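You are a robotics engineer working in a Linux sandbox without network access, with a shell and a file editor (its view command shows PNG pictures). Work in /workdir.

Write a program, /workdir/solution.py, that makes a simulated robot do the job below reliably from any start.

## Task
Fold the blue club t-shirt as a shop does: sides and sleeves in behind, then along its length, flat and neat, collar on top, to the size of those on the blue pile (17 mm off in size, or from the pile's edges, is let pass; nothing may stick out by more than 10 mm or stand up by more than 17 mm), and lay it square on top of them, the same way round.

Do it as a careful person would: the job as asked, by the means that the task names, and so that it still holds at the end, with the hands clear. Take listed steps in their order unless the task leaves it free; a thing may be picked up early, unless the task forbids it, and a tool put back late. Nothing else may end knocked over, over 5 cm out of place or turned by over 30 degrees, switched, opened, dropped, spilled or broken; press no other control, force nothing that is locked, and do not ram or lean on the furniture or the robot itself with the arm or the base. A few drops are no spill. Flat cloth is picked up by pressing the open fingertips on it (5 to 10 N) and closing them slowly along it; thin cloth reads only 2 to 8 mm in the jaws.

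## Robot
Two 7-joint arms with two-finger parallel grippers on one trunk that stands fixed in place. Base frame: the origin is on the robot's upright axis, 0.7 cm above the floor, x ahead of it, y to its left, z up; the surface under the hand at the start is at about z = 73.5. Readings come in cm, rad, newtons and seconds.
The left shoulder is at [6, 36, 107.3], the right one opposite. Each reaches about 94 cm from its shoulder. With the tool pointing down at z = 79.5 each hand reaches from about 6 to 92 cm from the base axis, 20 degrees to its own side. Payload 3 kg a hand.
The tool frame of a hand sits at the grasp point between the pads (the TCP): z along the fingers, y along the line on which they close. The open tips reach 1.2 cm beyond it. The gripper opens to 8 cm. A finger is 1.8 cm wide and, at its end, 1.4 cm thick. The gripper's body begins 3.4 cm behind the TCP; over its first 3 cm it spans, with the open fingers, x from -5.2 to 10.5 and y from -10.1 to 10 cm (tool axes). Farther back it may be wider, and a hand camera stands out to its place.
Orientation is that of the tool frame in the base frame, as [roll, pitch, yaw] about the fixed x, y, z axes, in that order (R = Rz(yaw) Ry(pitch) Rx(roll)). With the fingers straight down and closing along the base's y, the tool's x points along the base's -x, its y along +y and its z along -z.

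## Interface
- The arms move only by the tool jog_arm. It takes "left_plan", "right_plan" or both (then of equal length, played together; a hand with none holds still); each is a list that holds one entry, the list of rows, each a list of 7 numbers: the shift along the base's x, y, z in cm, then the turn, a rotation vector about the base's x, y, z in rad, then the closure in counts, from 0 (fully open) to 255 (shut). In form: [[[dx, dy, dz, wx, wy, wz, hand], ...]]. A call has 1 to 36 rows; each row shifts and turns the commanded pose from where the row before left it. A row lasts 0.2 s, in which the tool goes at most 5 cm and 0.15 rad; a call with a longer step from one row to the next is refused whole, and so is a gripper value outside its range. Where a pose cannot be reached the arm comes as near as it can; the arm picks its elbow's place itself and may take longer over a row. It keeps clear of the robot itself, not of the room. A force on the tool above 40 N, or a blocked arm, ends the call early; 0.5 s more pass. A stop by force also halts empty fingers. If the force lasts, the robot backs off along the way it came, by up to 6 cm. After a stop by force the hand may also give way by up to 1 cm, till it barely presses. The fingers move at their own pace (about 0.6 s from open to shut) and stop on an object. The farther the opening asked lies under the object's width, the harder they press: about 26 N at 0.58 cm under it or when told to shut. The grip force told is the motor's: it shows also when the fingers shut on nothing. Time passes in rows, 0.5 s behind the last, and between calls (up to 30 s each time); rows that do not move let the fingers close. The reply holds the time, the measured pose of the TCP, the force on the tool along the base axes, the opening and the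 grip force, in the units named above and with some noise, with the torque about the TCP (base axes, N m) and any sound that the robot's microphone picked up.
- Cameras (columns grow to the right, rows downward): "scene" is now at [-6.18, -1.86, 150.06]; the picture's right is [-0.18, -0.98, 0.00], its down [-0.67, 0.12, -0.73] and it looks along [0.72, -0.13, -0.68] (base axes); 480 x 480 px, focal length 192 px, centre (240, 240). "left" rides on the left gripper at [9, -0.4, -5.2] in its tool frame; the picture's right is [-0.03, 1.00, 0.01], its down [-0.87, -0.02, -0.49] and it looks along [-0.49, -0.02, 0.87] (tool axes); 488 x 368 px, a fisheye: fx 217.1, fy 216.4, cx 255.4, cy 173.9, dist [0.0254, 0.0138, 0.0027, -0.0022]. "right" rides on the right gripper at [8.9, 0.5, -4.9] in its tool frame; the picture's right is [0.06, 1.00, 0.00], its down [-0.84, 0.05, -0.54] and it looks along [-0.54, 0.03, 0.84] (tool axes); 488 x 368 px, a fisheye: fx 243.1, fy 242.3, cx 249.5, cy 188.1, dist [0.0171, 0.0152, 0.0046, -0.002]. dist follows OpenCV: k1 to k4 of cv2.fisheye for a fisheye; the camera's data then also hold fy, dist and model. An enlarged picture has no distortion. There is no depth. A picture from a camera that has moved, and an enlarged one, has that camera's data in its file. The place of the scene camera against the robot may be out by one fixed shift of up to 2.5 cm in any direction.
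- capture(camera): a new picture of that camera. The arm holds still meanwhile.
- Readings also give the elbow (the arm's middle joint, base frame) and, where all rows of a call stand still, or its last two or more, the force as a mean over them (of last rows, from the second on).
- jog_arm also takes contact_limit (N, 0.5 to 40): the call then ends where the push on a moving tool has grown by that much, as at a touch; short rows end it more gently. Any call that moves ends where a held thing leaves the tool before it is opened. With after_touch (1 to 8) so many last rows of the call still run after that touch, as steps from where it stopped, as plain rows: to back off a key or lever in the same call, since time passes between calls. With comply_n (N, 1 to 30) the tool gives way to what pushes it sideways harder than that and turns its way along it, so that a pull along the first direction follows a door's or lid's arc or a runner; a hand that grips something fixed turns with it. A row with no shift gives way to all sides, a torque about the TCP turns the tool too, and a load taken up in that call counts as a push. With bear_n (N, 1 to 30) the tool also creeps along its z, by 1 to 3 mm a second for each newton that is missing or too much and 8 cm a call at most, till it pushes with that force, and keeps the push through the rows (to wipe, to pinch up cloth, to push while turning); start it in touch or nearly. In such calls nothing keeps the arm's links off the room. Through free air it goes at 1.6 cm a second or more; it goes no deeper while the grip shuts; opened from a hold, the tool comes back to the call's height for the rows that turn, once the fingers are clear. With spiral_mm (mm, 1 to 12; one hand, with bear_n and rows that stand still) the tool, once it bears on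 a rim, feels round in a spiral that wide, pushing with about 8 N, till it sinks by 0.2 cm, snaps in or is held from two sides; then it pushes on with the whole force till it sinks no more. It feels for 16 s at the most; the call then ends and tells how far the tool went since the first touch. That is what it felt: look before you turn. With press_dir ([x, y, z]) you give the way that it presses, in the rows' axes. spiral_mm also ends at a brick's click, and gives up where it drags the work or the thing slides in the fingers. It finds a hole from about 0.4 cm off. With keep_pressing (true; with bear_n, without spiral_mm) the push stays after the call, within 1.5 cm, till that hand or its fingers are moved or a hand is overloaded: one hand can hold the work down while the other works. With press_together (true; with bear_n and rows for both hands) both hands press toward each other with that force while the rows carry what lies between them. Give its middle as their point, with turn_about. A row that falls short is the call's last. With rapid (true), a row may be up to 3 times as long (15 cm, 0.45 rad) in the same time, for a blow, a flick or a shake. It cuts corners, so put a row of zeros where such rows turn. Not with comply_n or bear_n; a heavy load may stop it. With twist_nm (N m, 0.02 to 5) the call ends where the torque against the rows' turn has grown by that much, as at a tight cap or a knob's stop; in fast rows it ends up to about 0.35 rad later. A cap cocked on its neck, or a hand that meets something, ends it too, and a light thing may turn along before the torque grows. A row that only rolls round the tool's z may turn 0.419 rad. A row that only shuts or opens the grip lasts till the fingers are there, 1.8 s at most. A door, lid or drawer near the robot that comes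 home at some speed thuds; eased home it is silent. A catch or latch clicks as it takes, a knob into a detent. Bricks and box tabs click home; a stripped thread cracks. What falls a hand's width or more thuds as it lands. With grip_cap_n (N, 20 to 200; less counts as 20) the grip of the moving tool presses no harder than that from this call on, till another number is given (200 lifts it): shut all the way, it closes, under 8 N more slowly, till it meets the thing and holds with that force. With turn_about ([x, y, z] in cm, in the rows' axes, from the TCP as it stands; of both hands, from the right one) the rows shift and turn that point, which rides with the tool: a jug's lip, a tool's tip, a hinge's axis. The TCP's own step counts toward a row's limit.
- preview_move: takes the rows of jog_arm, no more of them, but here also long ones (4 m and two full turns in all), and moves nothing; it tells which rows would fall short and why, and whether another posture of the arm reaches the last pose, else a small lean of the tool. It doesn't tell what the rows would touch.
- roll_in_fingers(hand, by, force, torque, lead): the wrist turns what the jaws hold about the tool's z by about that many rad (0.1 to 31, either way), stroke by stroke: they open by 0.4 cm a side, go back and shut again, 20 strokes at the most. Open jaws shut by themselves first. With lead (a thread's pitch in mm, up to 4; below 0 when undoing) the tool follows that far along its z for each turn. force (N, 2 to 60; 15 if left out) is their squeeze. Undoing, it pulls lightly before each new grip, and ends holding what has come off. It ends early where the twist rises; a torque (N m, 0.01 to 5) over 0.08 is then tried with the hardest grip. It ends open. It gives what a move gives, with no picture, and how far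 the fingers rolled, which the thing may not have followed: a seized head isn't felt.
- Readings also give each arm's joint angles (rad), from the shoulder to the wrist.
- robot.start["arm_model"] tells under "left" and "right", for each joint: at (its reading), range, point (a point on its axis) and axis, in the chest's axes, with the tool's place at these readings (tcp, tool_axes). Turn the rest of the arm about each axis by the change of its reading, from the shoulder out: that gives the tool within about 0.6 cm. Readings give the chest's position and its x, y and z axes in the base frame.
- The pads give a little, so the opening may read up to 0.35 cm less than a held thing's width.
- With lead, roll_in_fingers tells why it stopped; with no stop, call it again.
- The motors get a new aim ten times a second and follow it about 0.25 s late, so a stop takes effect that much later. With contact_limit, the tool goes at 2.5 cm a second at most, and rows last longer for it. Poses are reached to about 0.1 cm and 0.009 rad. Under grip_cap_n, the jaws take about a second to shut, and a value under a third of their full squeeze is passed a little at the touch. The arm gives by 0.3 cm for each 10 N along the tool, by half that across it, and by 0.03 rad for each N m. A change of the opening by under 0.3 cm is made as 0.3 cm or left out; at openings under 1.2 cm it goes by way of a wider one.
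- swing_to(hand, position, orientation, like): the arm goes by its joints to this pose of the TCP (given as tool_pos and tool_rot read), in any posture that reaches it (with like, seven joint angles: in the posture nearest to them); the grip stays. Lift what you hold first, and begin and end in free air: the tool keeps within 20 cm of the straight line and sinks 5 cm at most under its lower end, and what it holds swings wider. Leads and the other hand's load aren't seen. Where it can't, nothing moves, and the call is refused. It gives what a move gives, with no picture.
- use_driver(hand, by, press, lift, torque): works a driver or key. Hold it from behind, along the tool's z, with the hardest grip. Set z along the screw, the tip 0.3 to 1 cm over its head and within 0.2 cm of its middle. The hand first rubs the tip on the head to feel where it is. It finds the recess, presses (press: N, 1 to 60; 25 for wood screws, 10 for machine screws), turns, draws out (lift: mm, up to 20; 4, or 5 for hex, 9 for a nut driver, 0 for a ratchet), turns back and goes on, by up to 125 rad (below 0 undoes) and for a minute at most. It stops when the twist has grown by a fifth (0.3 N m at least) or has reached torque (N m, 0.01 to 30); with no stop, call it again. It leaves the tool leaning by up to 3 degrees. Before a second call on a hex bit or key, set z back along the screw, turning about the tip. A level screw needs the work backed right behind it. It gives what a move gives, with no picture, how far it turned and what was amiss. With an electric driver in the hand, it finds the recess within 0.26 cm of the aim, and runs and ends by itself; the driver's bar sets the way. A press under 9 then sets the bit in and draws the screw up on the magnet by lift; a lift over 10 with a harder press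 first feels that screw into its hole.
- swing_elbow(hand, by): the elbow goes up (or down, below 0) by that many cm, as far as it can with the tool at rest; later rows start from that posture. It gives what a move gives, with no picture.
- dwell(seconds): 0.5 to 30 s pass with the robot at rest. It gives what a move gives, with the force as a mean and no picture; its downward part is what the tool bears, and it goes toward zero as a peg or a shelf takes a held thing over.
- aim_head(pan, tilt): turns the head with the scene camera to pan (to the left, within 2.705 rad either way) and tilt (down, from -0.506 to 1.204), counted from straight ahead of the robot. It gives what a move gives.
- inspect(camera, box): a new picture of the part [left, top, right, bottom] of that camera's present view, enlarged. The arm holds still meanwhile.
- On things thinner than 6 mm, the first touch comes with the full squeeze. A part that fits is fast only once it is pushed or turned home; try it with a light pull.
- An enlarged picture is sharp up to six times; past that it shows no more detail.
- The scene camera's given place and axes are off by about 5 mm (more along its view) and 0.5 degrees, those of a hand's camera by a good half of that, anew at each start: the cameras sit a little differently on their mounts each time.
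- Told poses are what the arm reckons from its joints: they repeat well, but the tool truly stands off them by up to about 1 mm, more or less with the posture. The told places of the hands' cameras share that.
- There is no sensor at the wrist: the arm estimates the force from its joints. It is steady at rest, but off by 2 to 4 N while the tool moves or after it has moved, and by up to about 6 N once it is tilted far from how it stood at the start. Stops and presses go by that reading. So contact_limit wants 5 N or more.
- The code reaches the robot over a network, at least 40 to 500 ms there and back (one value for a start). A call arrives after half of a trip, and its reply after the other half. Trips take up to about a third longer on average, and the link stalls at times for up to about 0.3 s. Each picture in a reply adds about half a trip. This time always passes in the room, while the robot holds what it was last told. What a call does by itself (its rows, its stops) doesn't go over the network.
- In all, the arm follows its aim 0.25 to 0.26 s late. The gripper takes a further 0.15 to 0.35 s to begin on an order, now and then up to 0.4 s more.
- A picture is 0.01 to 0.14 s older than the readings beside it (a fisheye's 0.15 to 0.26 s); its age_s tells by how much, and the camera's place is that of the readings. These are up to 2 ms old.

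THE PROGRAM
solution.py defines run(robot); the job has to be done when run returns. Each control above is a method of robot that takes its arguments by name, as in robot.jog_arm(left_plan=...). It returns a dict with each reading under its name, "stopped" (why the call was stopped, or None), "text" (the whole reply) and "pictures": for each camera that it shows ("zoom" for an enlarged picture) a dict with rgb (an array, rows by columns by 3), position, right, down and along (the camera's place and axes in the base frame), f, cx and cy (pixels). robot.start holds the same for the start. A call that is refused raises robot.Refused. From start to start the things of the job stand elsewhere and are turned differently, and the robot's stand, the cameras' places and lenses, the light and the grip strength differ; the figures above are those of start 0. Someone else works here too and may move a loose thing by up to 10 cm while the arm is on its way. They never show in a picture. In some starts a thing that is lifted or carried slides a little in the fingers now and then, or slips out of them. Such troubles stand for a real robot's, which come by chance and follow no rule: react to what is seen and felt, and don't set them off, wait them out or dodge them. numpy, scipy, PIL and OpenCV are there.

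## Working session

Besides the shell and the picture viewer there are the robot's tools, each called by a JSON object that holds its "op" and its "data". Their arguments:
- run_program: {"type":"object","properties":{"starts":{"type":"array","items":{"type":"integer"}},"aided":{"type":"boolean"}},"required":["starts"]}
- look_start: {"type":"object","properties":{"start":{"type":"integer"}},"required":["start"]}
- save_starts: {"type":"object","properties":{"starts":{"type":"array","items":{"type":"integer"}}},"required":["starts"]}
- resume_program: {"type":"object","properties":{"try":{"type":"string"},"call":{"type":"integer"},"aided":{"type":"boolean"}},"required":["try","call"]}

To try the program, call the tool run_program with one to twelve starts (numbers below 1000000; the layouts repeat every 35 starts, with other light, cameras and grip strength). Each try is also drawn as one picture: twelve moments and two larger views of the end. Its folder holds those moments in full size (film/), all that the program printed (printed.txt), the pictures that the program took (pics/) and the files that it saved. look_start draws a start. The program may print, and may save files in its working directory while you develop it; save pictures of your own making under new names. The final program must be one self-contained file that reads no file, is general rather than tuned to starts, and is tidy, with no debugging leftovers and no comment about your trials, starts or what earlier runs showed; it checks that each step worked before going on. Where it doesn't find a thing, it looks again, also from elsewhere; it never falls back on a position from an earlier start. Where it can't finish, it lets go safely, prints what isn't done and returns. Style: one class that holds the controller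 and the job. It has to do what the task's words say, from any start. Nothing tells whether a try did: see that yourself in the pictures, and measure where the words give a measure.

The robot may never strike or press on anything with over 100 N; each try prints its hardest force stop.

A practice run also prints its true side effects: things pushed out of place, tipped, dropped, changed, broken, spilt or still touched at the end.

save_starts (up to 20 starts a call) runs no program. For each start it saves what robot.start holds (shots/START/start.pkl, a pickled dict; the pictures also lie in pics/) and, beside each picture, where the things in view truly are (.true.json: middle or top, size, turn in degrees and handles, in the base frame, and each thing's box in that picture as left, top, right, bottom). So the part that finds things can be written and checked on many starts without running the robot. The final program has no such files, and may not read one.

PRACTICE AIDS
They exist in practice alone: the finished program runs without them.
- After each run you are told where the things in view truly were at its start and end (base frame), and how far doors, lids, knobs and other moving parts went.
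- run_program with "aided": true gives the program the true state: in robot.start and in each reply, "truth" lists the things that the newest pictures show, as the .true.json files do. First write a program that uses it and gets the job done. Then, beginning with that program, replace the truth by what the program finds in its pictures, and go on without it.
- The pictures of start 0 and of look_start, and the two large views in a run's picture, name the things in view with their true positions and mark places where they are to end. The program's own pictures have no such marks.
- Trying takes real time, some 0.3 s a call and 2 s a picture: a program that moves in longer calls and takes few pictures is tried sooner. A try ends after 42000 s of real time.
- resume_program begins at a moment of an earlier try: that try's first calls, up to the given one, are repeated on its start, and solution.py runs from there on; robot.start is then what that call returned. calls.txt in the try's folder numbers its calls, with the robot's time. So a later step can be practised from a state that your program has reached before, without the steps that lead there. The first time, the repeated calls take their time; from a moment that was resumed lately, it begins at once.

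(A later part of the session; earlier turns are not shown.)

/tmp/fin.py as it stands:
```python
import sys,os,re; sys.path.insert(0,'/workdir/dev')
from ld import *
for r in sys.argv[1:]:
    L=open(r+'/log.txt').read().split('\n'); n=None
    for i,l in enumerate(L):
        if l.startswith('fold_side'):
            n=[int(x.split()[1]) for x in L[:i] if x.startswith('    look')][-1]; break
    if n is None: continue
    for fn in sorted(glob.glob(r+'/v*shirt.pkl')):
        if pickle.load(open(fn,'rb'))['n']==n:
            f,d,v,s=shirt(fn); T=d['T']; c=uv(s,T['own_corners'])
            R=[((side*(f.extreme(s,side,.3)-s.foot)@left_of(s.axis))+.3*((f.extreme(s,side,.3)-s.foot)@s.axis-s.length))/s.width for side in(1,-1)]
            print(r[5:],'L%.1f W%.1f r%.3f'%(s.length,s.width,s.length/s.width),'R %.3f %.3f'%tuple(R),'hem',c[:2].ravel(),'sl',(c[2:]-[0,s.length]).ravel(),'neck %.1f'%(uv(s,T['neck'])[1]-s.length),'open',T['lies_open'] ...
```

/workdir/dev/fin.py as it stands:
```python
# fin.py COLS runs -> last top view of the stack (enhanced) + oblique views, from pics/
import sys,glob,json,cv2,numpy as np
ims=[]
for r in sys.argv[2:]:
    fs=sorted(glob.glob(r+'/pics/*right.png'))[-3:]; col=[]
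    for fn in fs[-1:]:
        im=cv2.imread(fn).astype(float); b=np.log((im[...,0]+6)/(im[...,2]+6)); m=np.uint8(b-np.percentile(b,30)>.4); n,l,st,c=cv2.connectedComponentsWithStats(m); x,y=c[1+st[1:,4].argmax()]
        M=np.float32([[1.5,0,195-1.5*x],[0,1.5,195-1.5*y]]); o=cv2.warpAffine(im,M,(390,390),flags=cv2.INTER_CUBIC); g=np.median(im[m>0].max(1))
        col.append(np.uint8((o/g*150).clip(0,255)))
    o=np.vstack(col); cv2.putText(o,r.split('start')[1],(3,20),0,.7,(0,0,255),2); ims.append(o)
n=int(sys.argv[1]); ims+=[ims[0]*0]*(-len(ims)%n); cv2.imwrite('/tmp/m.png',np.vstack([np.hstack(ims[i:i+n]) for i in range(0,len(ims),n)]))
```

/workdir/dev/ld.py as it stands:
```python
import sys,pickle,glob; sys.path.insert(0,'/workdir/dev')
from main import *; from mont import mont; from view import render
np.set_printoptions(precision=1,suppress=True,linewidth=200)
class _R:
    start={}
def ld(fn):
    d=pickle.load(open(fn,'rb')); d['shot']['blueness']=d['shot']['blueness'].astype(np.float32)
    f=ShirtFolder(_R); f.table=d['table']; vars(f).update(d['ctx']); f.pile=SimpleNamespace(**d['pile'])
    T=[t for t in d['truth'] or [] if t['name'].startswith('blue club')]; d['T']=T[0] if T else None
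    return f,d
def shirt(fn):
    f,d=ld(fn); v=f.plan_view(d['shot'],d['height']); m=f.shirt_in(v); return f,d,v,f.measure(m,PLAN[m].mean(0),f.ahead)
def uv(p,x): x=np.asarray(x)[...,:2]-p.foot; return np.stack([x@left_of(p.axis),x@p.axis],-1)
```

```bash
cd /workdir; python3 dev/brief.py 050 | cut -c1-1500; python3 dev/fin.py 4 runs/050_start12[0-25-9]
```

```text
120:  h3.50 P D Ly HEM (0 .53.43 42) SH (1 .45.44 43) sL (1 .42.61 42) s (1 .62.54 41) sL (1 .50.66 41) s (1 .67.65 41) TUG (1 .69.65 43) (1 .69.65 43) FS FS FL C w0.88 SQ {[-0.9 -0.1] s 2.9 L22.8 W18.4 e1.1 b 0.9} tw {[-0.7 -0.2] s 2.2 L22.9 W18.2 e1.0 b 0.8} tw {[-0.7 -0.2] s 2.1 L22.7 W18.2 e1.0 b 0.8} tw {[-0.6 -0.2] s 2.6 L23.1 W18.2 e0.9 b 0.8} <The shirt lies folded on the pile.> go n321 t657 real3932
121:  h3.40 P D Ly HEM (1 .67.60 42) SH (1 .49.49 43) sL (1 .49.65 42) s (1 .67.57 42) sL (1 .58.66 42) s (1 .67.58 42) TUG (1 .68.58 43) (1 .68.58 43) FS FS FL C w0.88 SQ {[ 0.5 -0.2] s 1.6 L22.3 W18.7 e0.5 b 0.8} <The shirt lies folded on the pile.> go n255 t555 real3274
122:  h3.00 P D Ly HEM (1 .58.50 43) SH (1 .46.46 42) sL (1 .44.62 40) s (1 .63.52 40) sL (1 .56.63 40) s (1 .66.60 40) TUG (1 .66.61 43) (1 .66.60 43) FS FS FL C w0.82 SQ {[-0.6 1. ] s 1.2 L22.1 W17.4 e1.3 b 1.0} tw {[-0.6 0.7] s 2.0 L21.7 W17.7 e1.2 b 1.1} tw {[-0.3 0.5] s 3.0 L21.5 W17.7 e1.0 b 0.9} tw {[-0.1 0.4] s 2.2 L21.8 W18.0 e0.8 b 1.0} <The shirt lies folded on the pile.> go n319 t577 real3882
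123:  h3.60 P D Ly HEM (1 .55.49 43) SH <the cloth slipped out of the fingers.> D Ly HEM P D Ly P D Ly P D Ly HEM (0 .39.55 45) HEM (0 .68.36 39) HEM (1 .54.57 40) HEM (0 .54.51 40) FLIP HEM >274:right hand : row 1 (row 1: the arm can't take that pose from this posture; short by 0.0 cm and 0.052 rad) <a pose was out of reach.> P D Ly P D Ly P D Ly P D Ly P D Ly P D Ly P D Ly P D Ly P D Ly <STOP limit> n494 t1083 real7215
124:  h3.30 P D Ly HEM (1 .57.50 42) SH (1 .47.44 43) sL (1 .48.63 41) s (1 .65.52 41) sL (1 .51.66 41) s (1 .66.65 41) TUG (1 .65.66 43) (1 .65.66 43) FS FS FL C w0.96 SQ {[ 0. -0.1] s 3.8 L23.0 W17.3 e0.7 b 1.1} <forced redo.> go OFF D go <no trailing corner was seen.> P D Ly P >324:stopped in row 1 (left hand): the force on the tool passed its limit at 40 N (the readings are from after the stop); the commanded D Ly P D Ly P D Ly P D Ly P D Ly P D Ly P D Ly P >496:stopped in row 1 (left hand): the force on the tool passed its limit at 40 N (the readings are from after the stop); the commanded D Ly P >522:stopped in row 1 (left hand): the force on the tool passed its limit at 40 N (the readings are from after the stop); the commanded D Ly P >548:stopped in row 1 (left hand): the force on the tool passed its limit at 40 N (the readings are from after the stop); the commanded D Ly P D Ly P D Ly P D <STOP limit> n626 t1183 real7227
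125:  h3.90 P D Ly HEM (1 .67.61 42) SH (1 .45.58 44) sL (1 .46.65 43) s (1 .65.64 42) TUG (1 .66.64 44) (1 .66.64 43) FS FS FL C w0.86 SQ {[-0.8 -0.3] s -4.6 L23.3 W18.8 e0.9 b 0.4} tw {[-0.6 -0.2] s -4.2 L23.9 W19.0 e0.8 b 0.6} <forced redo.> go OFF D go <no trailing corner was seen.> P D Ly P D Ly HEM (0 .57.53 43) SH <the pinch caught no cloth.> (1 .56.52 43) SH (1 .49.45 43) sL (1 .49.63 42) s (1 .64.52 42) sL (1 .61.65 42) s (1 .64.64 42) (1 .64.65 42) FS FS FL C w1.22 SQ {[-0.9 -1.2] s 5.9 L23.1 W17.9 e1.6 b 0.7} tw {[-0.8 -0.5] s 3.7 L23.7 W18.0 e1.1 b 0.7} tw {[-0.7 -0.2] s 2.4 L23.8 W18.0 e0.9 b 0.8} tw {[-0.5 -0.3] s 2.6 L23.7 W17.9 e0.9 b 0.7} <The shirt lies folded on the pile.> go n587 t1082 real6295
126:  h3.10 P D Ly HEM (1 .59.50 40) SH (1 .49.44 42) sL (1 .48.62 41) s (1 .63.57 41) sL (1 .50.62 41) s (1 .66.57 41) sL (1 .50.63 41) s (1 .67.57 41) TUG (1 .67.59 43) (1 .67.58 43) FS FS FL C w1.00 SQ {[ 0.3 -0.1] s -0.5 L22.3 W17.7 e0.7 b 1.2} <The shirt lies folded on the pile.> go n280 t509 real3215
127:  h3.20 P D Ly HEM (1 .66.56 40) SH (1 .49.54 43) sL (1 .49.67 42) s (1 .67.66 42) TUG (1 .67.67 43) (1 .67.66 43) FS FS FL C w0.74 SQ {[-1.1 0.3] s -1.1 L22.9 W18.7 e1.1 b 0.6} tw {[-0.4 0. ] s 0.5 L23.1 W18.6 e0.6 b 0.4} <The shirt lies folded on the pile.> go n245 t512 real3369
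128:  h3.10 P >38:stopped in row 1 (right hand): the force on the tool passed its limit at 40 N (the readings are from after the stop); the commande D Ly HEM (1 .58.46 42) SH (1 .54.43 42) sL (1 .50.56 41) s (1 .63.50 40) sL (1 .50.64 40) s (1 .64.61 40) TUG (1 .64.62 43) (1 .64.62 43) FS FS FL C w1.12 SQ {[-0.4 -0.6] s -1.7 L22.8 W17.9 e0.7 b 0.7} <The shirt lies folded on the pile.> go n253 t485 real2993
129:  h2.90 P D Ly HEM (0 .58.50 42) SH (1 .47.43 43) sL (1 .47.64 41) s (1 .65.55 41) sL (1 .64.63 41) s (1 .65.62 41) TUG (1 .65.63 43) (1 .65.63 43) FS FS FL C w0.77 SQ {[-0.6 0.9] s -1.0 L22.4 W18.8 e1.2 b 0.9} tw {[0.1 0.4] s 2.3 L21.8 W18.6 e0.9 b 1.0} tw {[-0.3 0.3] s 0.7 L21.9 W18.5 e0.8 b 0.7} <The shirt lies folded on the pile.> go n285 t498 real3454
```

View /tmp/m.png

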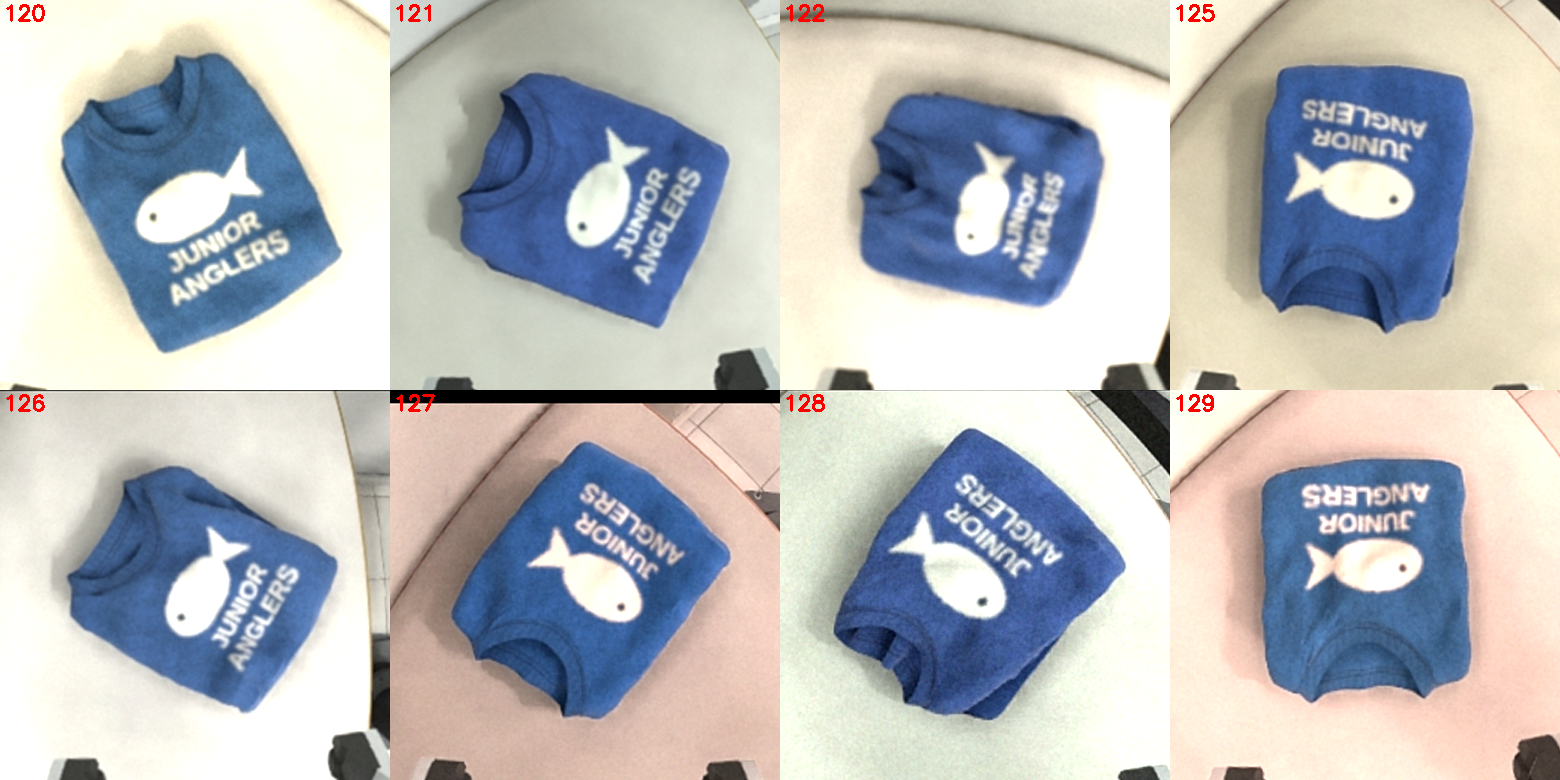

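```bash
cd /workdir; cat dev/view.py; grep -v "swing" runs/050_start123/log.txt | sed -n 14,110p | cut -c1-170; python3 dev/view.py 6 260 $(ls runs/050_start123/v*.pkl | sed -n 2,31p)
```

```text
# usage: view.py COLS SIZE files(pkl)...  -> /tmp/m.png ; plan views with robot at the bottom (x up, y left)
import sys,pickle,os; sys.path.insert(0,'/workdir/dev')
from main import *; from mont import mont
def sample(shot,P):
    rays=P-shot['position']; x,y,z=(rays@shot[a] for a in('right','down','along'))
    if shot.get('model')=='fisheye':
        r=np.hypot(x,y)+1e-9; a=np.arctan2(r,z); g=a*np.polyval([*shot['dist'][::-1],1],a*a)/r
    else: g=1/np.maximum(z,1e-3)
    return cv2.remap(shot['rgb'][...,::-1].copy(),(shot['cx']+shot['f']*x*g).astype(np.float32),(shot['cy']+shot.get('fy',shot['f'])*y*g).astype(np.float32),cv2.INTER_CUBIC)
def render(f,R=None,N=480):
    d=pickle.load(open(f,'rb')); sh=d['shot']; sh['blueness']=sh['blueness'].astype(np.float32); tag=d['tag']
    if tag=='hang':
        l,r=[d['hands'][h][:3]+[0,0,d['table']] for h in HANDS]; t=np.linspace(-30,30,N); A,D=np.meshgrid(-t,t+25)
        im=sample(sh,(l+r)/2+A[...,None]*unit(l-r)-D[...,None]*[0,0,1])
        for k in range(0,56,10): cv2.line(im,(0,int((k+5)*N/60)),(10,int((k+5)*N/60)),(0,255,255),1)
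    else:
        R=R or float(os.environ.get('R',0)) or {'shirt':30,'trail':36}.get(tag,17); c=np.array(d['centre']); t=np.linspace(R,-R,N); Y,X=np.meshgrid(c[1]+t,c[0]+t)
        im=sample(sh,np.dstack([X,Y,X*0+d['table']+d['height']]))
        im=np.clip(im*(150/max(60,np.percentile(im,70))),0,255).astype(np.uint8)
        px=lambda p:(int(round((c[1]+R-p[1])*N/2/R)),int(round((c[0]+R-p[0])*N/2/R)))
        x=d['ctx']
        if x['origin'] is not None: cv2.drawMarker(im,px(x['origin']),(0,255,0),0,10)
        for g in d['pinch']:
            e=left_of(heading(g[3]))*1.5; cv2.line(im,px(g[:2]-e),px(g[:2]+e),(0,0,255),2)
        p=d['pile']
        if p and tag in('pile','stack'):
            q=[p['centre']+a*p['length']/2*p['axis']+b*p['width']/2*left_of(p['axis']) for a,b in((1,1),(1,-1),(-1,-1),(-1,1))]
            cv2.polylines(im,[np.array([px(a) for a in q])],True,(0,255,255),1)
        for t_ in d['truth'] or []:
            if t_['name'].startswith('blue club') and 'own_corners' in t_:
                for i,q in enumerate(t_['own_corners']): cv2.circle(im,px(q),3,(255,0,255),-1); cv2.putText(im,str(i),px(q),0,.6,(255,0,255),2)
        cv2.line(im,(5,N-5),(5+int(10*N/2/R),N-5),(0,255,255),2)
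    cv2.putText(im,f.split('start')[-1].replace('.pkl','').replace('/',' ')+' n%d'%d['n'],(3,22),0,0.8,(0,255,255),2)
    return im
if __name__=='__main__':
    mont([render(f) for f in sys.argv[3:]],cols=int(sys.argv[1]),size=int(sys.argv[2]))
lay_by_hem n57 t100 real700 27.22302885426234
    look 67 c[60.4 -0.8] a-10.3 L42.8 W30.7 area 1354 flat/sl 1 0.552 0.492 off -0.9 open None 
lay_by_shoulders n67 t121 real900
    pinch 73 diff 0.08 l [79.3  9.   1.5] lean0.01 F7 w0.48 r [ 74.  -16.6   1.5] lean0.01 F4 w0.43 dt 15.0
Spreading goes on after a setback: the cloth slipped out of the fingers.
draw_out n76 t143 real1140 right
    pinch 83  l [59.2  8.1  1.5] lean0.00 F7 w0.26 dt 6.8
lay_hanging_side_out n83 t161 real1341
    look 93 c[67.8 -0.3] a-23.2 L25.5 W31.6 area 729 flat/sl 0 0.589 0.677 off -3.6 open None 
    fit 0.83 axis -50 crease 2 hem 2 sleeves 1
    pinch 101 diff 0.06 l [76.3 19.   1.4] lean0.01 F9 w0.27 r [55.8  3.   1.6] lean0.00 F6 w0.53 dt 13.7
lay_by_hem n101 t201 real1588 25.996847885849544
    look 114 c[56.3 -9.6] a-36.6 L37.4 W22.2 area 721 flat/sl 0 0.266 0.188 off -15.2 open None 
    fit 0.68 axis -9 crease 6 hem 0 sleeves 0
pick n114 t230 real1866 left
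    pinch 122 diff 0.07 l [38.8 -7.3  1.7] lean0.01 F4 w0.65 dt 13.4
draw_out n122 t250 real2008 left
    pinch 129  r [52.7  6.9  1.5] lean0.00 F5 w0.68 dt 10.1
lay_hanging_side_out n129 t269 real2262
    look 139 c[72.7 -0. ] a7.9 L12.7 W36.1 area 502 flat/sl 0 0.471 0.424 off 8.3 open None 
    fit 0.63 axis 91 crease 0 hem 0 sleeves 0
pick n139 t287 real2386 right
    pinch 146 diff 0.07 r [59.7 17.   1.4] lean0.00 F4 w0.30 dt 17.4
draw_out n146 t308 real2483 right
    pinch 153  l [59.5  9.   1.4] lean0.00 F6 w0.72 dt 10.5
lay_hanging_side_out n153 t327 real2674
    look 163 c[69.2 -4.3] a-93.9 L42.7 W14.2 area 488 flat/sl 0 0.290 0.160 off -11.4 open None 
    fit 0.61 axis -98 crease 0 hem 0 sleeves 0
pick n163 t345 real2803 left
    pinch 170 diff 0.09 r [ 70.7 -24.4   1.2] lean0.01 F3 w0.29 dt 9.8
draw_out n170 t358 real2837 right
    pinch 177  l [64.3  5.   1.4] lean0.00 F4 w0.38 dt 6.1
lay_hanging_side_out n177 t373 real3007
    look 187 c[66.9 -1.6] a-2.9 L24.3 W30.4 area 773 flat/sl 0 0.745 0.729 off 1.1 open None 
    fit 0.81 axis -14 crease 4 hem 2 sleeves 2
    pinch 195 diff 0.03 l [66.  13.6  1.5] lean0.01 F8 w0.40 r [ 55.4 -11.7   1.5] lean0.00 F5 w0.54 dt 12.5
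lay_by_hem n195 t413 real3230 27.361560628005122
    look 205 c[60.   3.1] a1.0 L45.4 W31.8 area 1244 flat/sl 0 0.390 0.554 off 4.4 open None 
    fit 0.86 axis 149 crease 20 hem 2 sleeves 2
    pinch 213 diff 0.03 l [81.6  2.1  1.6] lean0.34 F8 w0.48 r [ 69.3 -17.    1.5] lean0.01 F6 w0.36 dt 14.7
lay_by_hem n213 t458 real3414 22.742600994609212
    look 223 c[58.6 -4. ] a-12.1 L39.1 W28.2 area 1095 flat/sl 0 0.687 0.363 off -4.7 open None 
    fit 0.81 axis -8 crease 14 hem 2 sleeves 1
    pinch 231 diff 0.04 l [44.  12.9  1.6] lean0.00 F8 w0.32 r [ 37.8 -10.3   1.8] lean0.01 F4 w0.70 dt 12.1
lay_by_hem n231 t506 real3703 24.041915481092598
    look 242 c[59.1 -1.3] a-9.5 L40.2 W29.4 area 1198 flat/sl 1 0.541 0.577 off -1.4 open None 
    fit 0.86 axis -7 crease 18 hem 2 sleeves 1
    pinch 250 diff 0.05 l [42.6 14.3  1.6] lean0.01 F7 w0.40 r [38.7 -9.5  1.5] lean0.00 F5 w0.53 dt 8.7
lay_by_hem n250 t554 real3910 24.08803852537603
    look 260 c[58.9 -0.3] a-7.7 L40.3 W30.3 area 1213 flat/sl 0 0.548 0.511 off -0.2 open None 
flip n260 t576 real4013
    pinch 267 diff 0.03 r [42.2 14.7  1.6] lean0.01 F4 w0.46 dt 9.8
    pinch 271  l [39.4 -8.6  1.8] lean0.00 F4 w0.45 dt 6.3
lay_by_hem n271 t597 real4127
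      > 274 jog_arm right hand : row 1 (row 1: the arm can't take that pose from this posture; short by 0.0 cm and 0.052 rad)
Spreading goes on after a setback: a pose was out of reach.
    look 282 c[59.5  0.5] a-7.5 L35.9 W26.4 area 934 flat/sl 0 0.453 0.532 off 0.8 open None 
    fit 0.77 axis -16 crease 12 hem 0 sleeves 0
pick n282 t624 real4253 left
    pinch 290 diff 0.06 l [42.6 13.7  1.5] lean0.00 F2 w0.34 dt 9.4
draw_out n290 t639 real4278 left
    pinch 297  r [59.5 -4.8  1.5] lean0.00 F6 w0.40 dt 7.4
lay_hanging_side_out n297 t655 real4385
    look 308 c[68.3 -0.5] a-32.5 L23.1 W35.0 area 655 flat/sl 0 0.460 0.556 off -6.8 open None 
    fit 0.76 axis -44 crease 2 hem 0 sleeves 0
pick n308 t674 real4463 right
    pinch 315 diff 0.10 r [56.8  5.2  1.4] lean0.01 F6 w0.40 dt 13.5
draw_out n315 t691 real4502 right
    pinch 322  l [51.4 10.8  1.4] lean0.01 F8 w0.29 dt 7.1
lay_hanging_side_out n322 t708 real4635
    look 329 c[65.1 -1.3] a-18.3 L24.8 W32.5 area 763 flat/sl 0 0.674 0.670 off -3.5 open None 
    fit 0.80 axis -140 crease 4 hem 1 sleeves 1
pick n329 t723 real4749 left
    pinch 337 diff 0.05 l [55.6 11.7  1.4] lean0.00 F5 w0.42 dt 10.7
draw_out n337 t740 real4811 left
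    pinch 344  r [67.2 -0.9  1.5] lean0.00 F6 w0.30 dt 5.9
lay_hanging_side_out n344 t754 real4970
    look 354 c[69.3 -3.1] a61.0 L31.3 W24.5 area 658 flat/sl 0 0.363 0.222 off 11.8 open None 
    fit 0.77 axis 10 crease 2 hem 0 sleeves 0
pick n354 t773 real5084 right
    pinch 361 diff 0.11 r [58.3  0.7  1.6] lean0.01 F3 w0.60 dt 17.0
draw_out n361 t794 real5189 right
    pinch 368  l [ 56.7 -11.7   1.4] lean0.01 F4 w0.66 dt 11.7
lay_hanging_side_out n368 t814 real5439
    look 378 c[68.  -8.2] a26.7 L31.1 W16.0 area 485 flat/sl 0 1.045 0.275 off 1.4 open None 
    fit 0.57 axis -115 crease 2 hem 0 sleeves 0
pick n378 t832 real5547 left
    pinch 386 diff 0.09 l [73.9 11.9  1.4] lean0.00 F3 w0.33 dt 10.2
draw_out n386 t848 real5599 left
    pinch 393  r [56.8  6.5  1.8] lean0.00 F5 w0.26 dt 6.9
lay_hanging_side_out n393 t863 real5783
    look 403 c[70.2 -0.5] a14.5 L19.4 W35.4 area 663 flat/sl 0 0.419 0.402 off 8.8 open None 
    fit 0.74 axis 82 crease 2 hem 0 sleeves 0
pick n403 t883 real5904 right
    pinch 410 diff 0.10 r [56.9 13.8  1.4] lean0.00 F6 w0.40 dt 16.2
draw_out n410 t902 real5971 right
    pinch 417  l [60.7  8.5  1.4] lean0.01 F6 w0.49 dt 5.8
```

View /tmp/m.png

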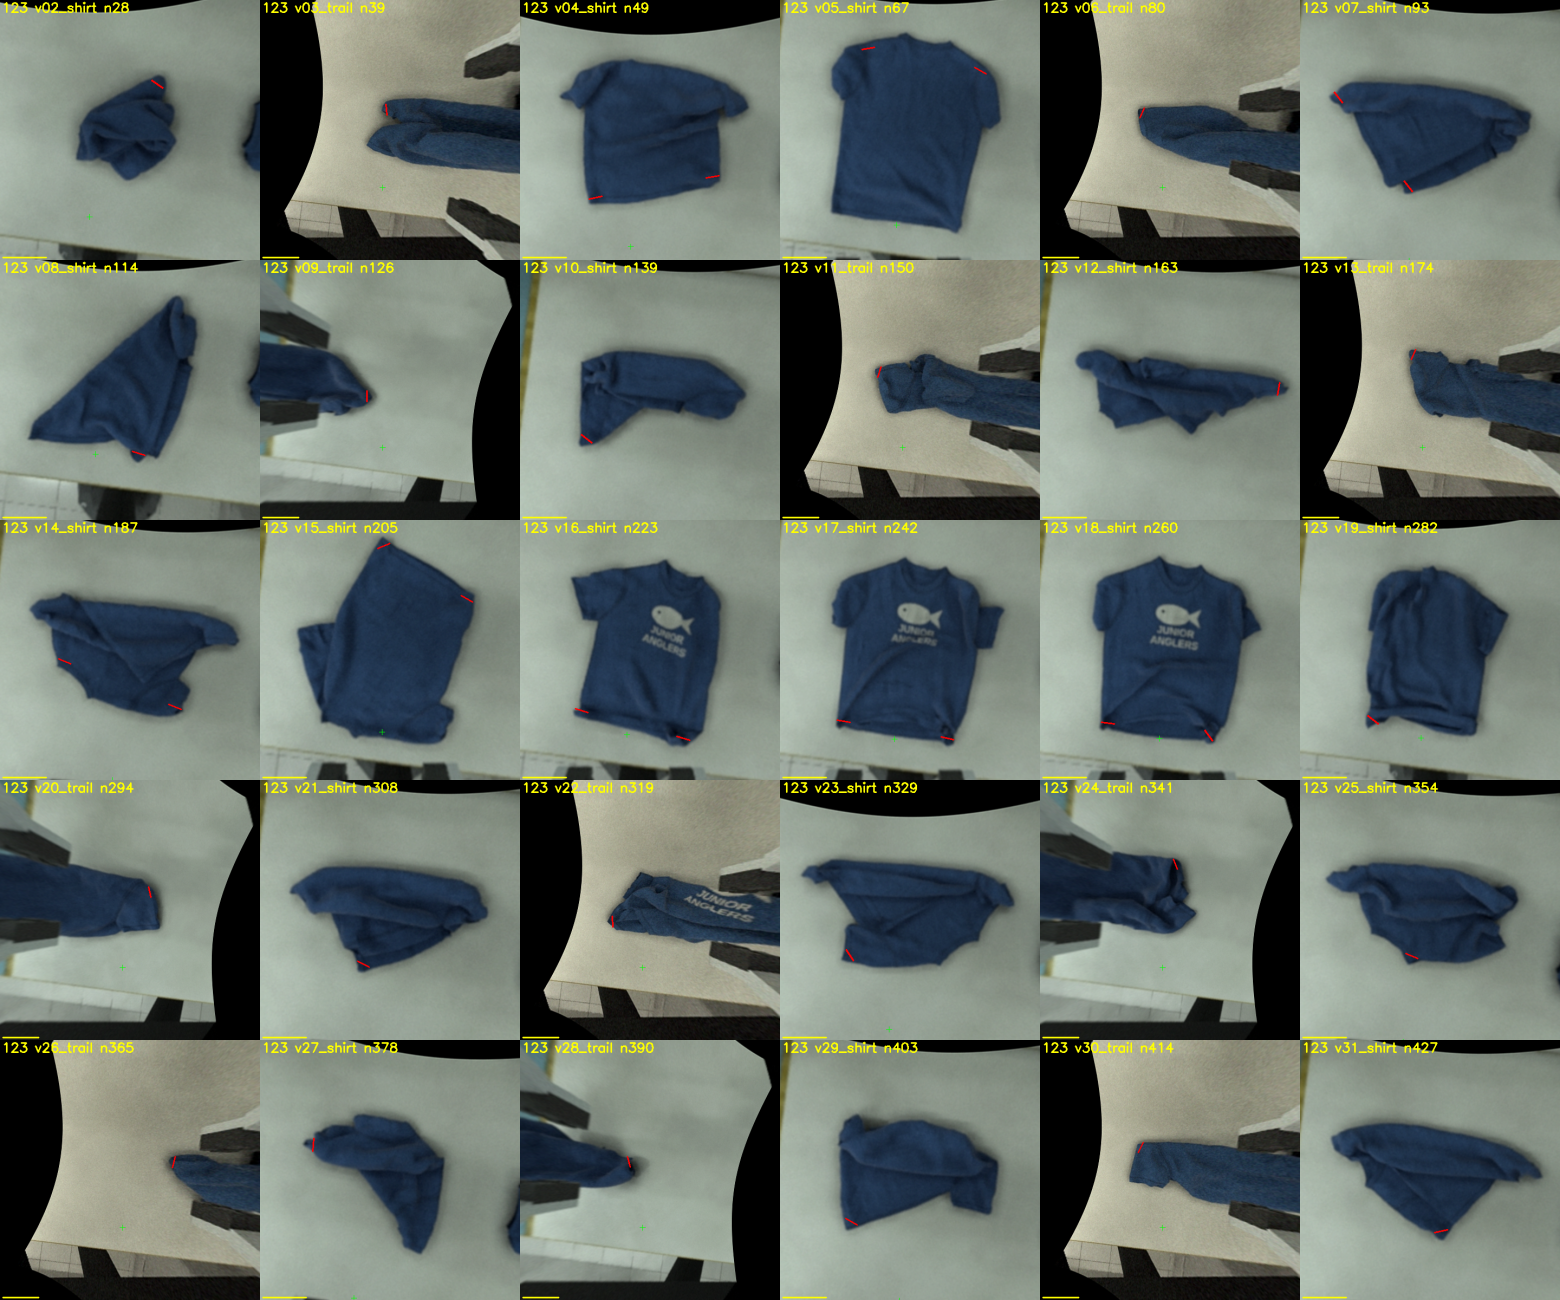

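```bash
cd /workdir && ls runs/050_start124/v*.pkl | sed -n 18,22p; grep -A1 "look" runs/050_start124/log.txt | grep -v "^--" | tail -26 | cut -c1-70 | paste - - ; python3 dev/view.py 6 260 $(ls runs/050_start124/v*.pkl | sed -n 20,43p) $(ls runs/050_start125/v*.pkl | sed -n 19,24p)
```

```text
runs/050_start124/v18_shirt.pkl
runs/050_start124/v19_over.pkl
runs/050_start124/v20_stack.pkl
runs/050_start124/v21_trail.pkl
runs/050_start124/v22_shirt.pkl
    look 316 c[71.  -7.1] a29.6 L18.9 W21.4 area 420 flat/sl 0 1.022 0	    fit 0.55 axis -105 crease 0 hem 0 sleeves 0
    look 342 c[70.3 -7.1] a-66.5 L20.8 W19.2 area 473 flat/sl 0 0.540 	    fit 0.61 axis -105 crease 0 hem 0 sleeves 0
    look 366 c[69.  -2.8] a-75.3 L33.5 W18.8 area 573 flat/sl 0 0.179 	    fit 0.72 axis 92 crease 0 hem 0 sleeves 0
    look 387 c[67.7  1. ] a6.9 L18.3 W20.9 area 467 flat/sl 0 0.773 1.	    fit 0.61 axis 84 crease 0 hem 0 sleeves 0
    look 412 c[72.  -2.8] a-78.4 L30.2 W12.6 area 424 flat/sl 0 0.086 	    fit 0.55 axis 84 crease 0 hem 0 sleeves 0
    look 438 c[73.1  8.9] a69.4 L25.3 W11.0 area 416 flat/sl 0 0.473 0	    fit 0.53 axis 92 crease 0 hem 0 sleeves 0
    look 463 c[72.8  8.8] a72.9 L28.1 W12.4 area 424 flat/sl 0 0.350 0	    fit 0.54 axis 92 crease 0 hem 0 sleeves 0
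    look 488 c[72.6  8.8] a72.4 L28.1 W12.2 area 427 flat/sl 0 0.239 0	    fit 0.54 axis 92 crease 0 hem 0 sleeves 0
    look 514 c[72.1  3. ] a-75.2 L19.4 W15.5 area 437 flat/sl 0 0.231 	    fit 0.55 axis -96 crease 0 hem 0 sleeves 0
    look 540 c[72.   1.5] a-71.2 L23.3 W14.6 area 441 flat/sl 0 0.286 	    fit 0.56 axis 92 crease 0 hem 0 sleeves 0
    look 566 c[72.3 -3.4] a-79.2 L33.4 W13.2 area 441 flat/sl 0 0.040 	    fit 0.55 axis 92 crease 0 hem 0 sleeves 0
    look 592 c[72.5  2.3] a71.0 L18.0 W20.4 area 445 flat/sl 0 0.453 0	    fit 0.56 axis 84 crease 0 hem 0 sleeves 0
    look 617 c[72.6  1.9] a56.7 L17.2 W22.3 area 454 flat/sl 0 0.611 0	    fit 0.56 axis 84 crease 0 hem 0 sleeves 0
```

View /tmp/m.png

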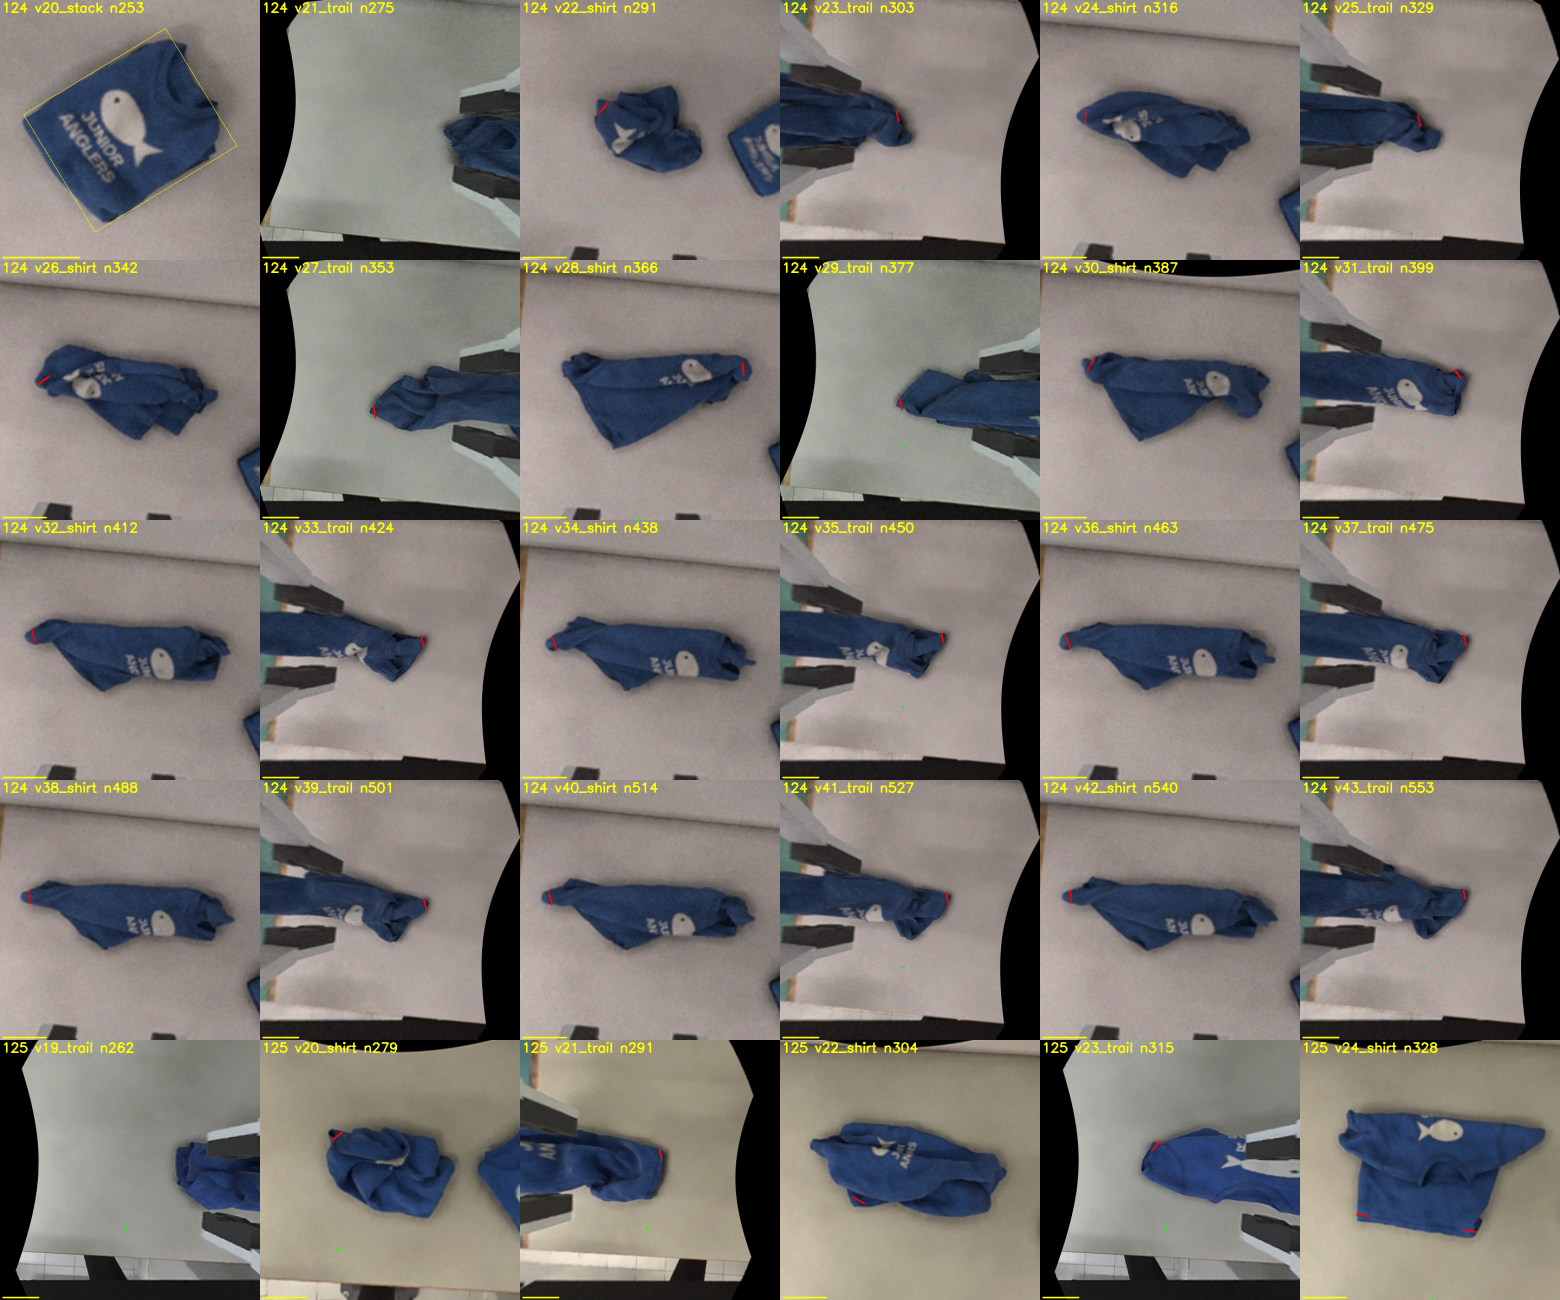

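```bash
cd /workdir && grep -l "slipped" runs/*/log.txt | while read f; do echo $f; grep -B3 "slipped" $f | grep -v swing | cut -c1-170 | head -12; done; grep -h "leaves\|left the\|slid" runs/*/log.txt | grep -v "^slide" | cut -c1-200 | head; grep -n "^7[3-7] " runs/050_start123/arm.txt | cut -c1-220; ls -d runs/* | wc -l; nproc
```

```text
runs/023_start0/log.txt
    self.move(goal)
    ~~~~~~~~~^^^^^^
  File "solution.py", line 173, in move
    raise RuntimeError("the cloth slipped out of the fingers")
RuntimeError: the cloth slipped out of the fingers
runs/050_start123/log.txt
    look 67 c[60.4 -0.8] a-10.3 L42.8 W30.7 area 1354 flat/sl 1 0.552 0.492 off -0.9 open None 
lay_by_shoulders n67 t121 real900
    pinch 73 diff 0.08 l [79.3  9.   1.5] lean0.01 F7 w0.48 r [ 74.  -16.6   1.5] lean0.01 F4 w0.43 dt 15.0
Spreading goes on after a setback: the cloth slipped out of the fingers.
   stopped stopped in row 18 (left hand): the held thing left the tool; the commanded pose is now the measured one
   stopped stopped in row 10 (left hand): the held thing left the tool; the commanded pose is now the measured one
    slide 76 [0.3 9.6]
    slide 86 [-0.3 -9.7]
    slide 96 [0.3 9.5]
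    slide 63 [1.2 9.3]
    slide 84 [1.2 9.2]
    slide 94 [-1.3 -9.6]
    slide 104 [1.3 9.6]
    slide 125 [1.2 9.4]
43:73 jog_a t136.2 wall 38 [79.3  9.   1.5 -3.   0.  -0. ] e[ 37.  25. 110.] q[ 0.3  1.2  0.1  0.9 -0.1  1.  -2.6] | [ 74.  -16.6   1.5   2.6   0.    0. ] e[ 35. -27. 120.] q[ 0.3  0.9 -0.   1.5  0.1  0.7 -2.4]
44:74 jog_a t140.2 wall 24 [48.3 14.6 43.7 -2.9 -0.   0. ] e[  5.  35. 140.] q[ 0.3 -0.3  0.1  2.1  0.   1.3 -2.5] | [ 44.8 -11.4  43.7   2.7  -0.   -0. ] e[  4. -37. 140.] q[ 0.5 -0.3  0.1  2.1  0.   1.3 -2.1]
45:75 jog_a t142.2 wall 24 [48.2 14.7 43.6 -2.9 -0.   0. ] e[  5.  35. 140.] q[ 0.3 -0.3  0.1  2.1  0.   1.3 -2.5] | [ 44.8 -11.4  43.7   2.7  -0.   -0. ] e[  4. -37. 140.] q[ 0.5 -0.3  0.1  2.1  0.   1.3 -2.1]
46:76 jog_a t143.4 wall 24 [48.1 14.6 52.2 -2.9 -0.   0. ] e[  5.  35. 140.] q[ 0.3 -0.3  0.1  1.9  0.   1.5 -2.5] | [ 44.8 -11.4  43.7   2.7  -0.   -0. ] e[  4. -37. 140.] q[ 0.5 -0.3  0.1  2.1  0.   1.3 -2.1]
47:77 jog_a t148.7 wall 42 [58.5 36.2 30.  -1.7 -0.  -0. ] e[ 13.  36. 139.] q[ 0.  -0.  -0.   2.2  0.   1.  -1.7] | [55.8 12.5 54.1  1.4  0.1  0.1] e[ 22. -21. 131.] q[ 0.7  0.5  0.2  0.9 -0.1  1.6 -0.6]
137
2
```

```bash
cd /workdir && cat dev/sk.py; for r in 122 128 126 120; do ls runs/050_start$r/v*shirt.pkl | tail -5 | sed -n '1,3p;5p'; done > /tmp/l.txt; R=26 python3 dev/view.py 4 390 $(cat /tmp/l.txt)
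```

```text
import sys,os,re; sys.path.insert(0,'/workdir/dev')
from ld import *
from view import sample
ims=[]
for r in sys.argv[1:]:
    fs=sorted(glob.glob(r+'/v*.pkl')); o=[i for i,x in enumerate(fs) if 'over' in x]
    if not o: continue
    i=o[-1]; f,d,v,p=shirt(fs[i-1]); j=i-3
    while 'shirt' not in fs[j] or shirt(fs[j])[3].length<33: j-=1
    f2,d2,v2,st=shirt(fs[j])
    U=np.linspace(-6,6,25); sl=np.degrees(np.polyfit(U,f.ends(p,U)[0],1)[0]); T=d['T']
    print(r[5:],'parcel-strip axis %.1f foldslope %.1f'%(np.degrees(bearing(p.axis)-bearing(st.axis)),sl),'L%.1f W%.1f'%(p.length,p.width),'neck',uv(p,T['neck']),'hem',uv(p,T['own_corners'][:2]).ravel(),'strip neck',uv(st,d2['T']['neck']),'turn %.0f'%np.degrees(d['pinch'][0][3]-bearing(p.axis)))
    col=[]
    for ff,dd,pp,v0 in((f2,d2,st,-2),(f,d,p,-2)):
        V,U=np.meshgrid(np.arange(46 if pp is st else 26,v0,-.14),np.arange(12,-12,-.14),indexing='ij'); P=pp.foot+U[...,None]*left_of(pp.axis)+V[...,None]*pp.axis
        c=sample(dd['shot'],np.dstack([P,U*0+ff.table+1])).astype(float); col.append(np.uint8(255*(c/np.percentile(c,80)).clip(0,1)**.8))
    im=np.vstack(col); cv2.putText(im,r.split('start')[1],(3,16),0,.55,(0,0,255),2); ims.append(im)
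cv2.imwrite('/tmp/m.png',np.hstack(ims))
```

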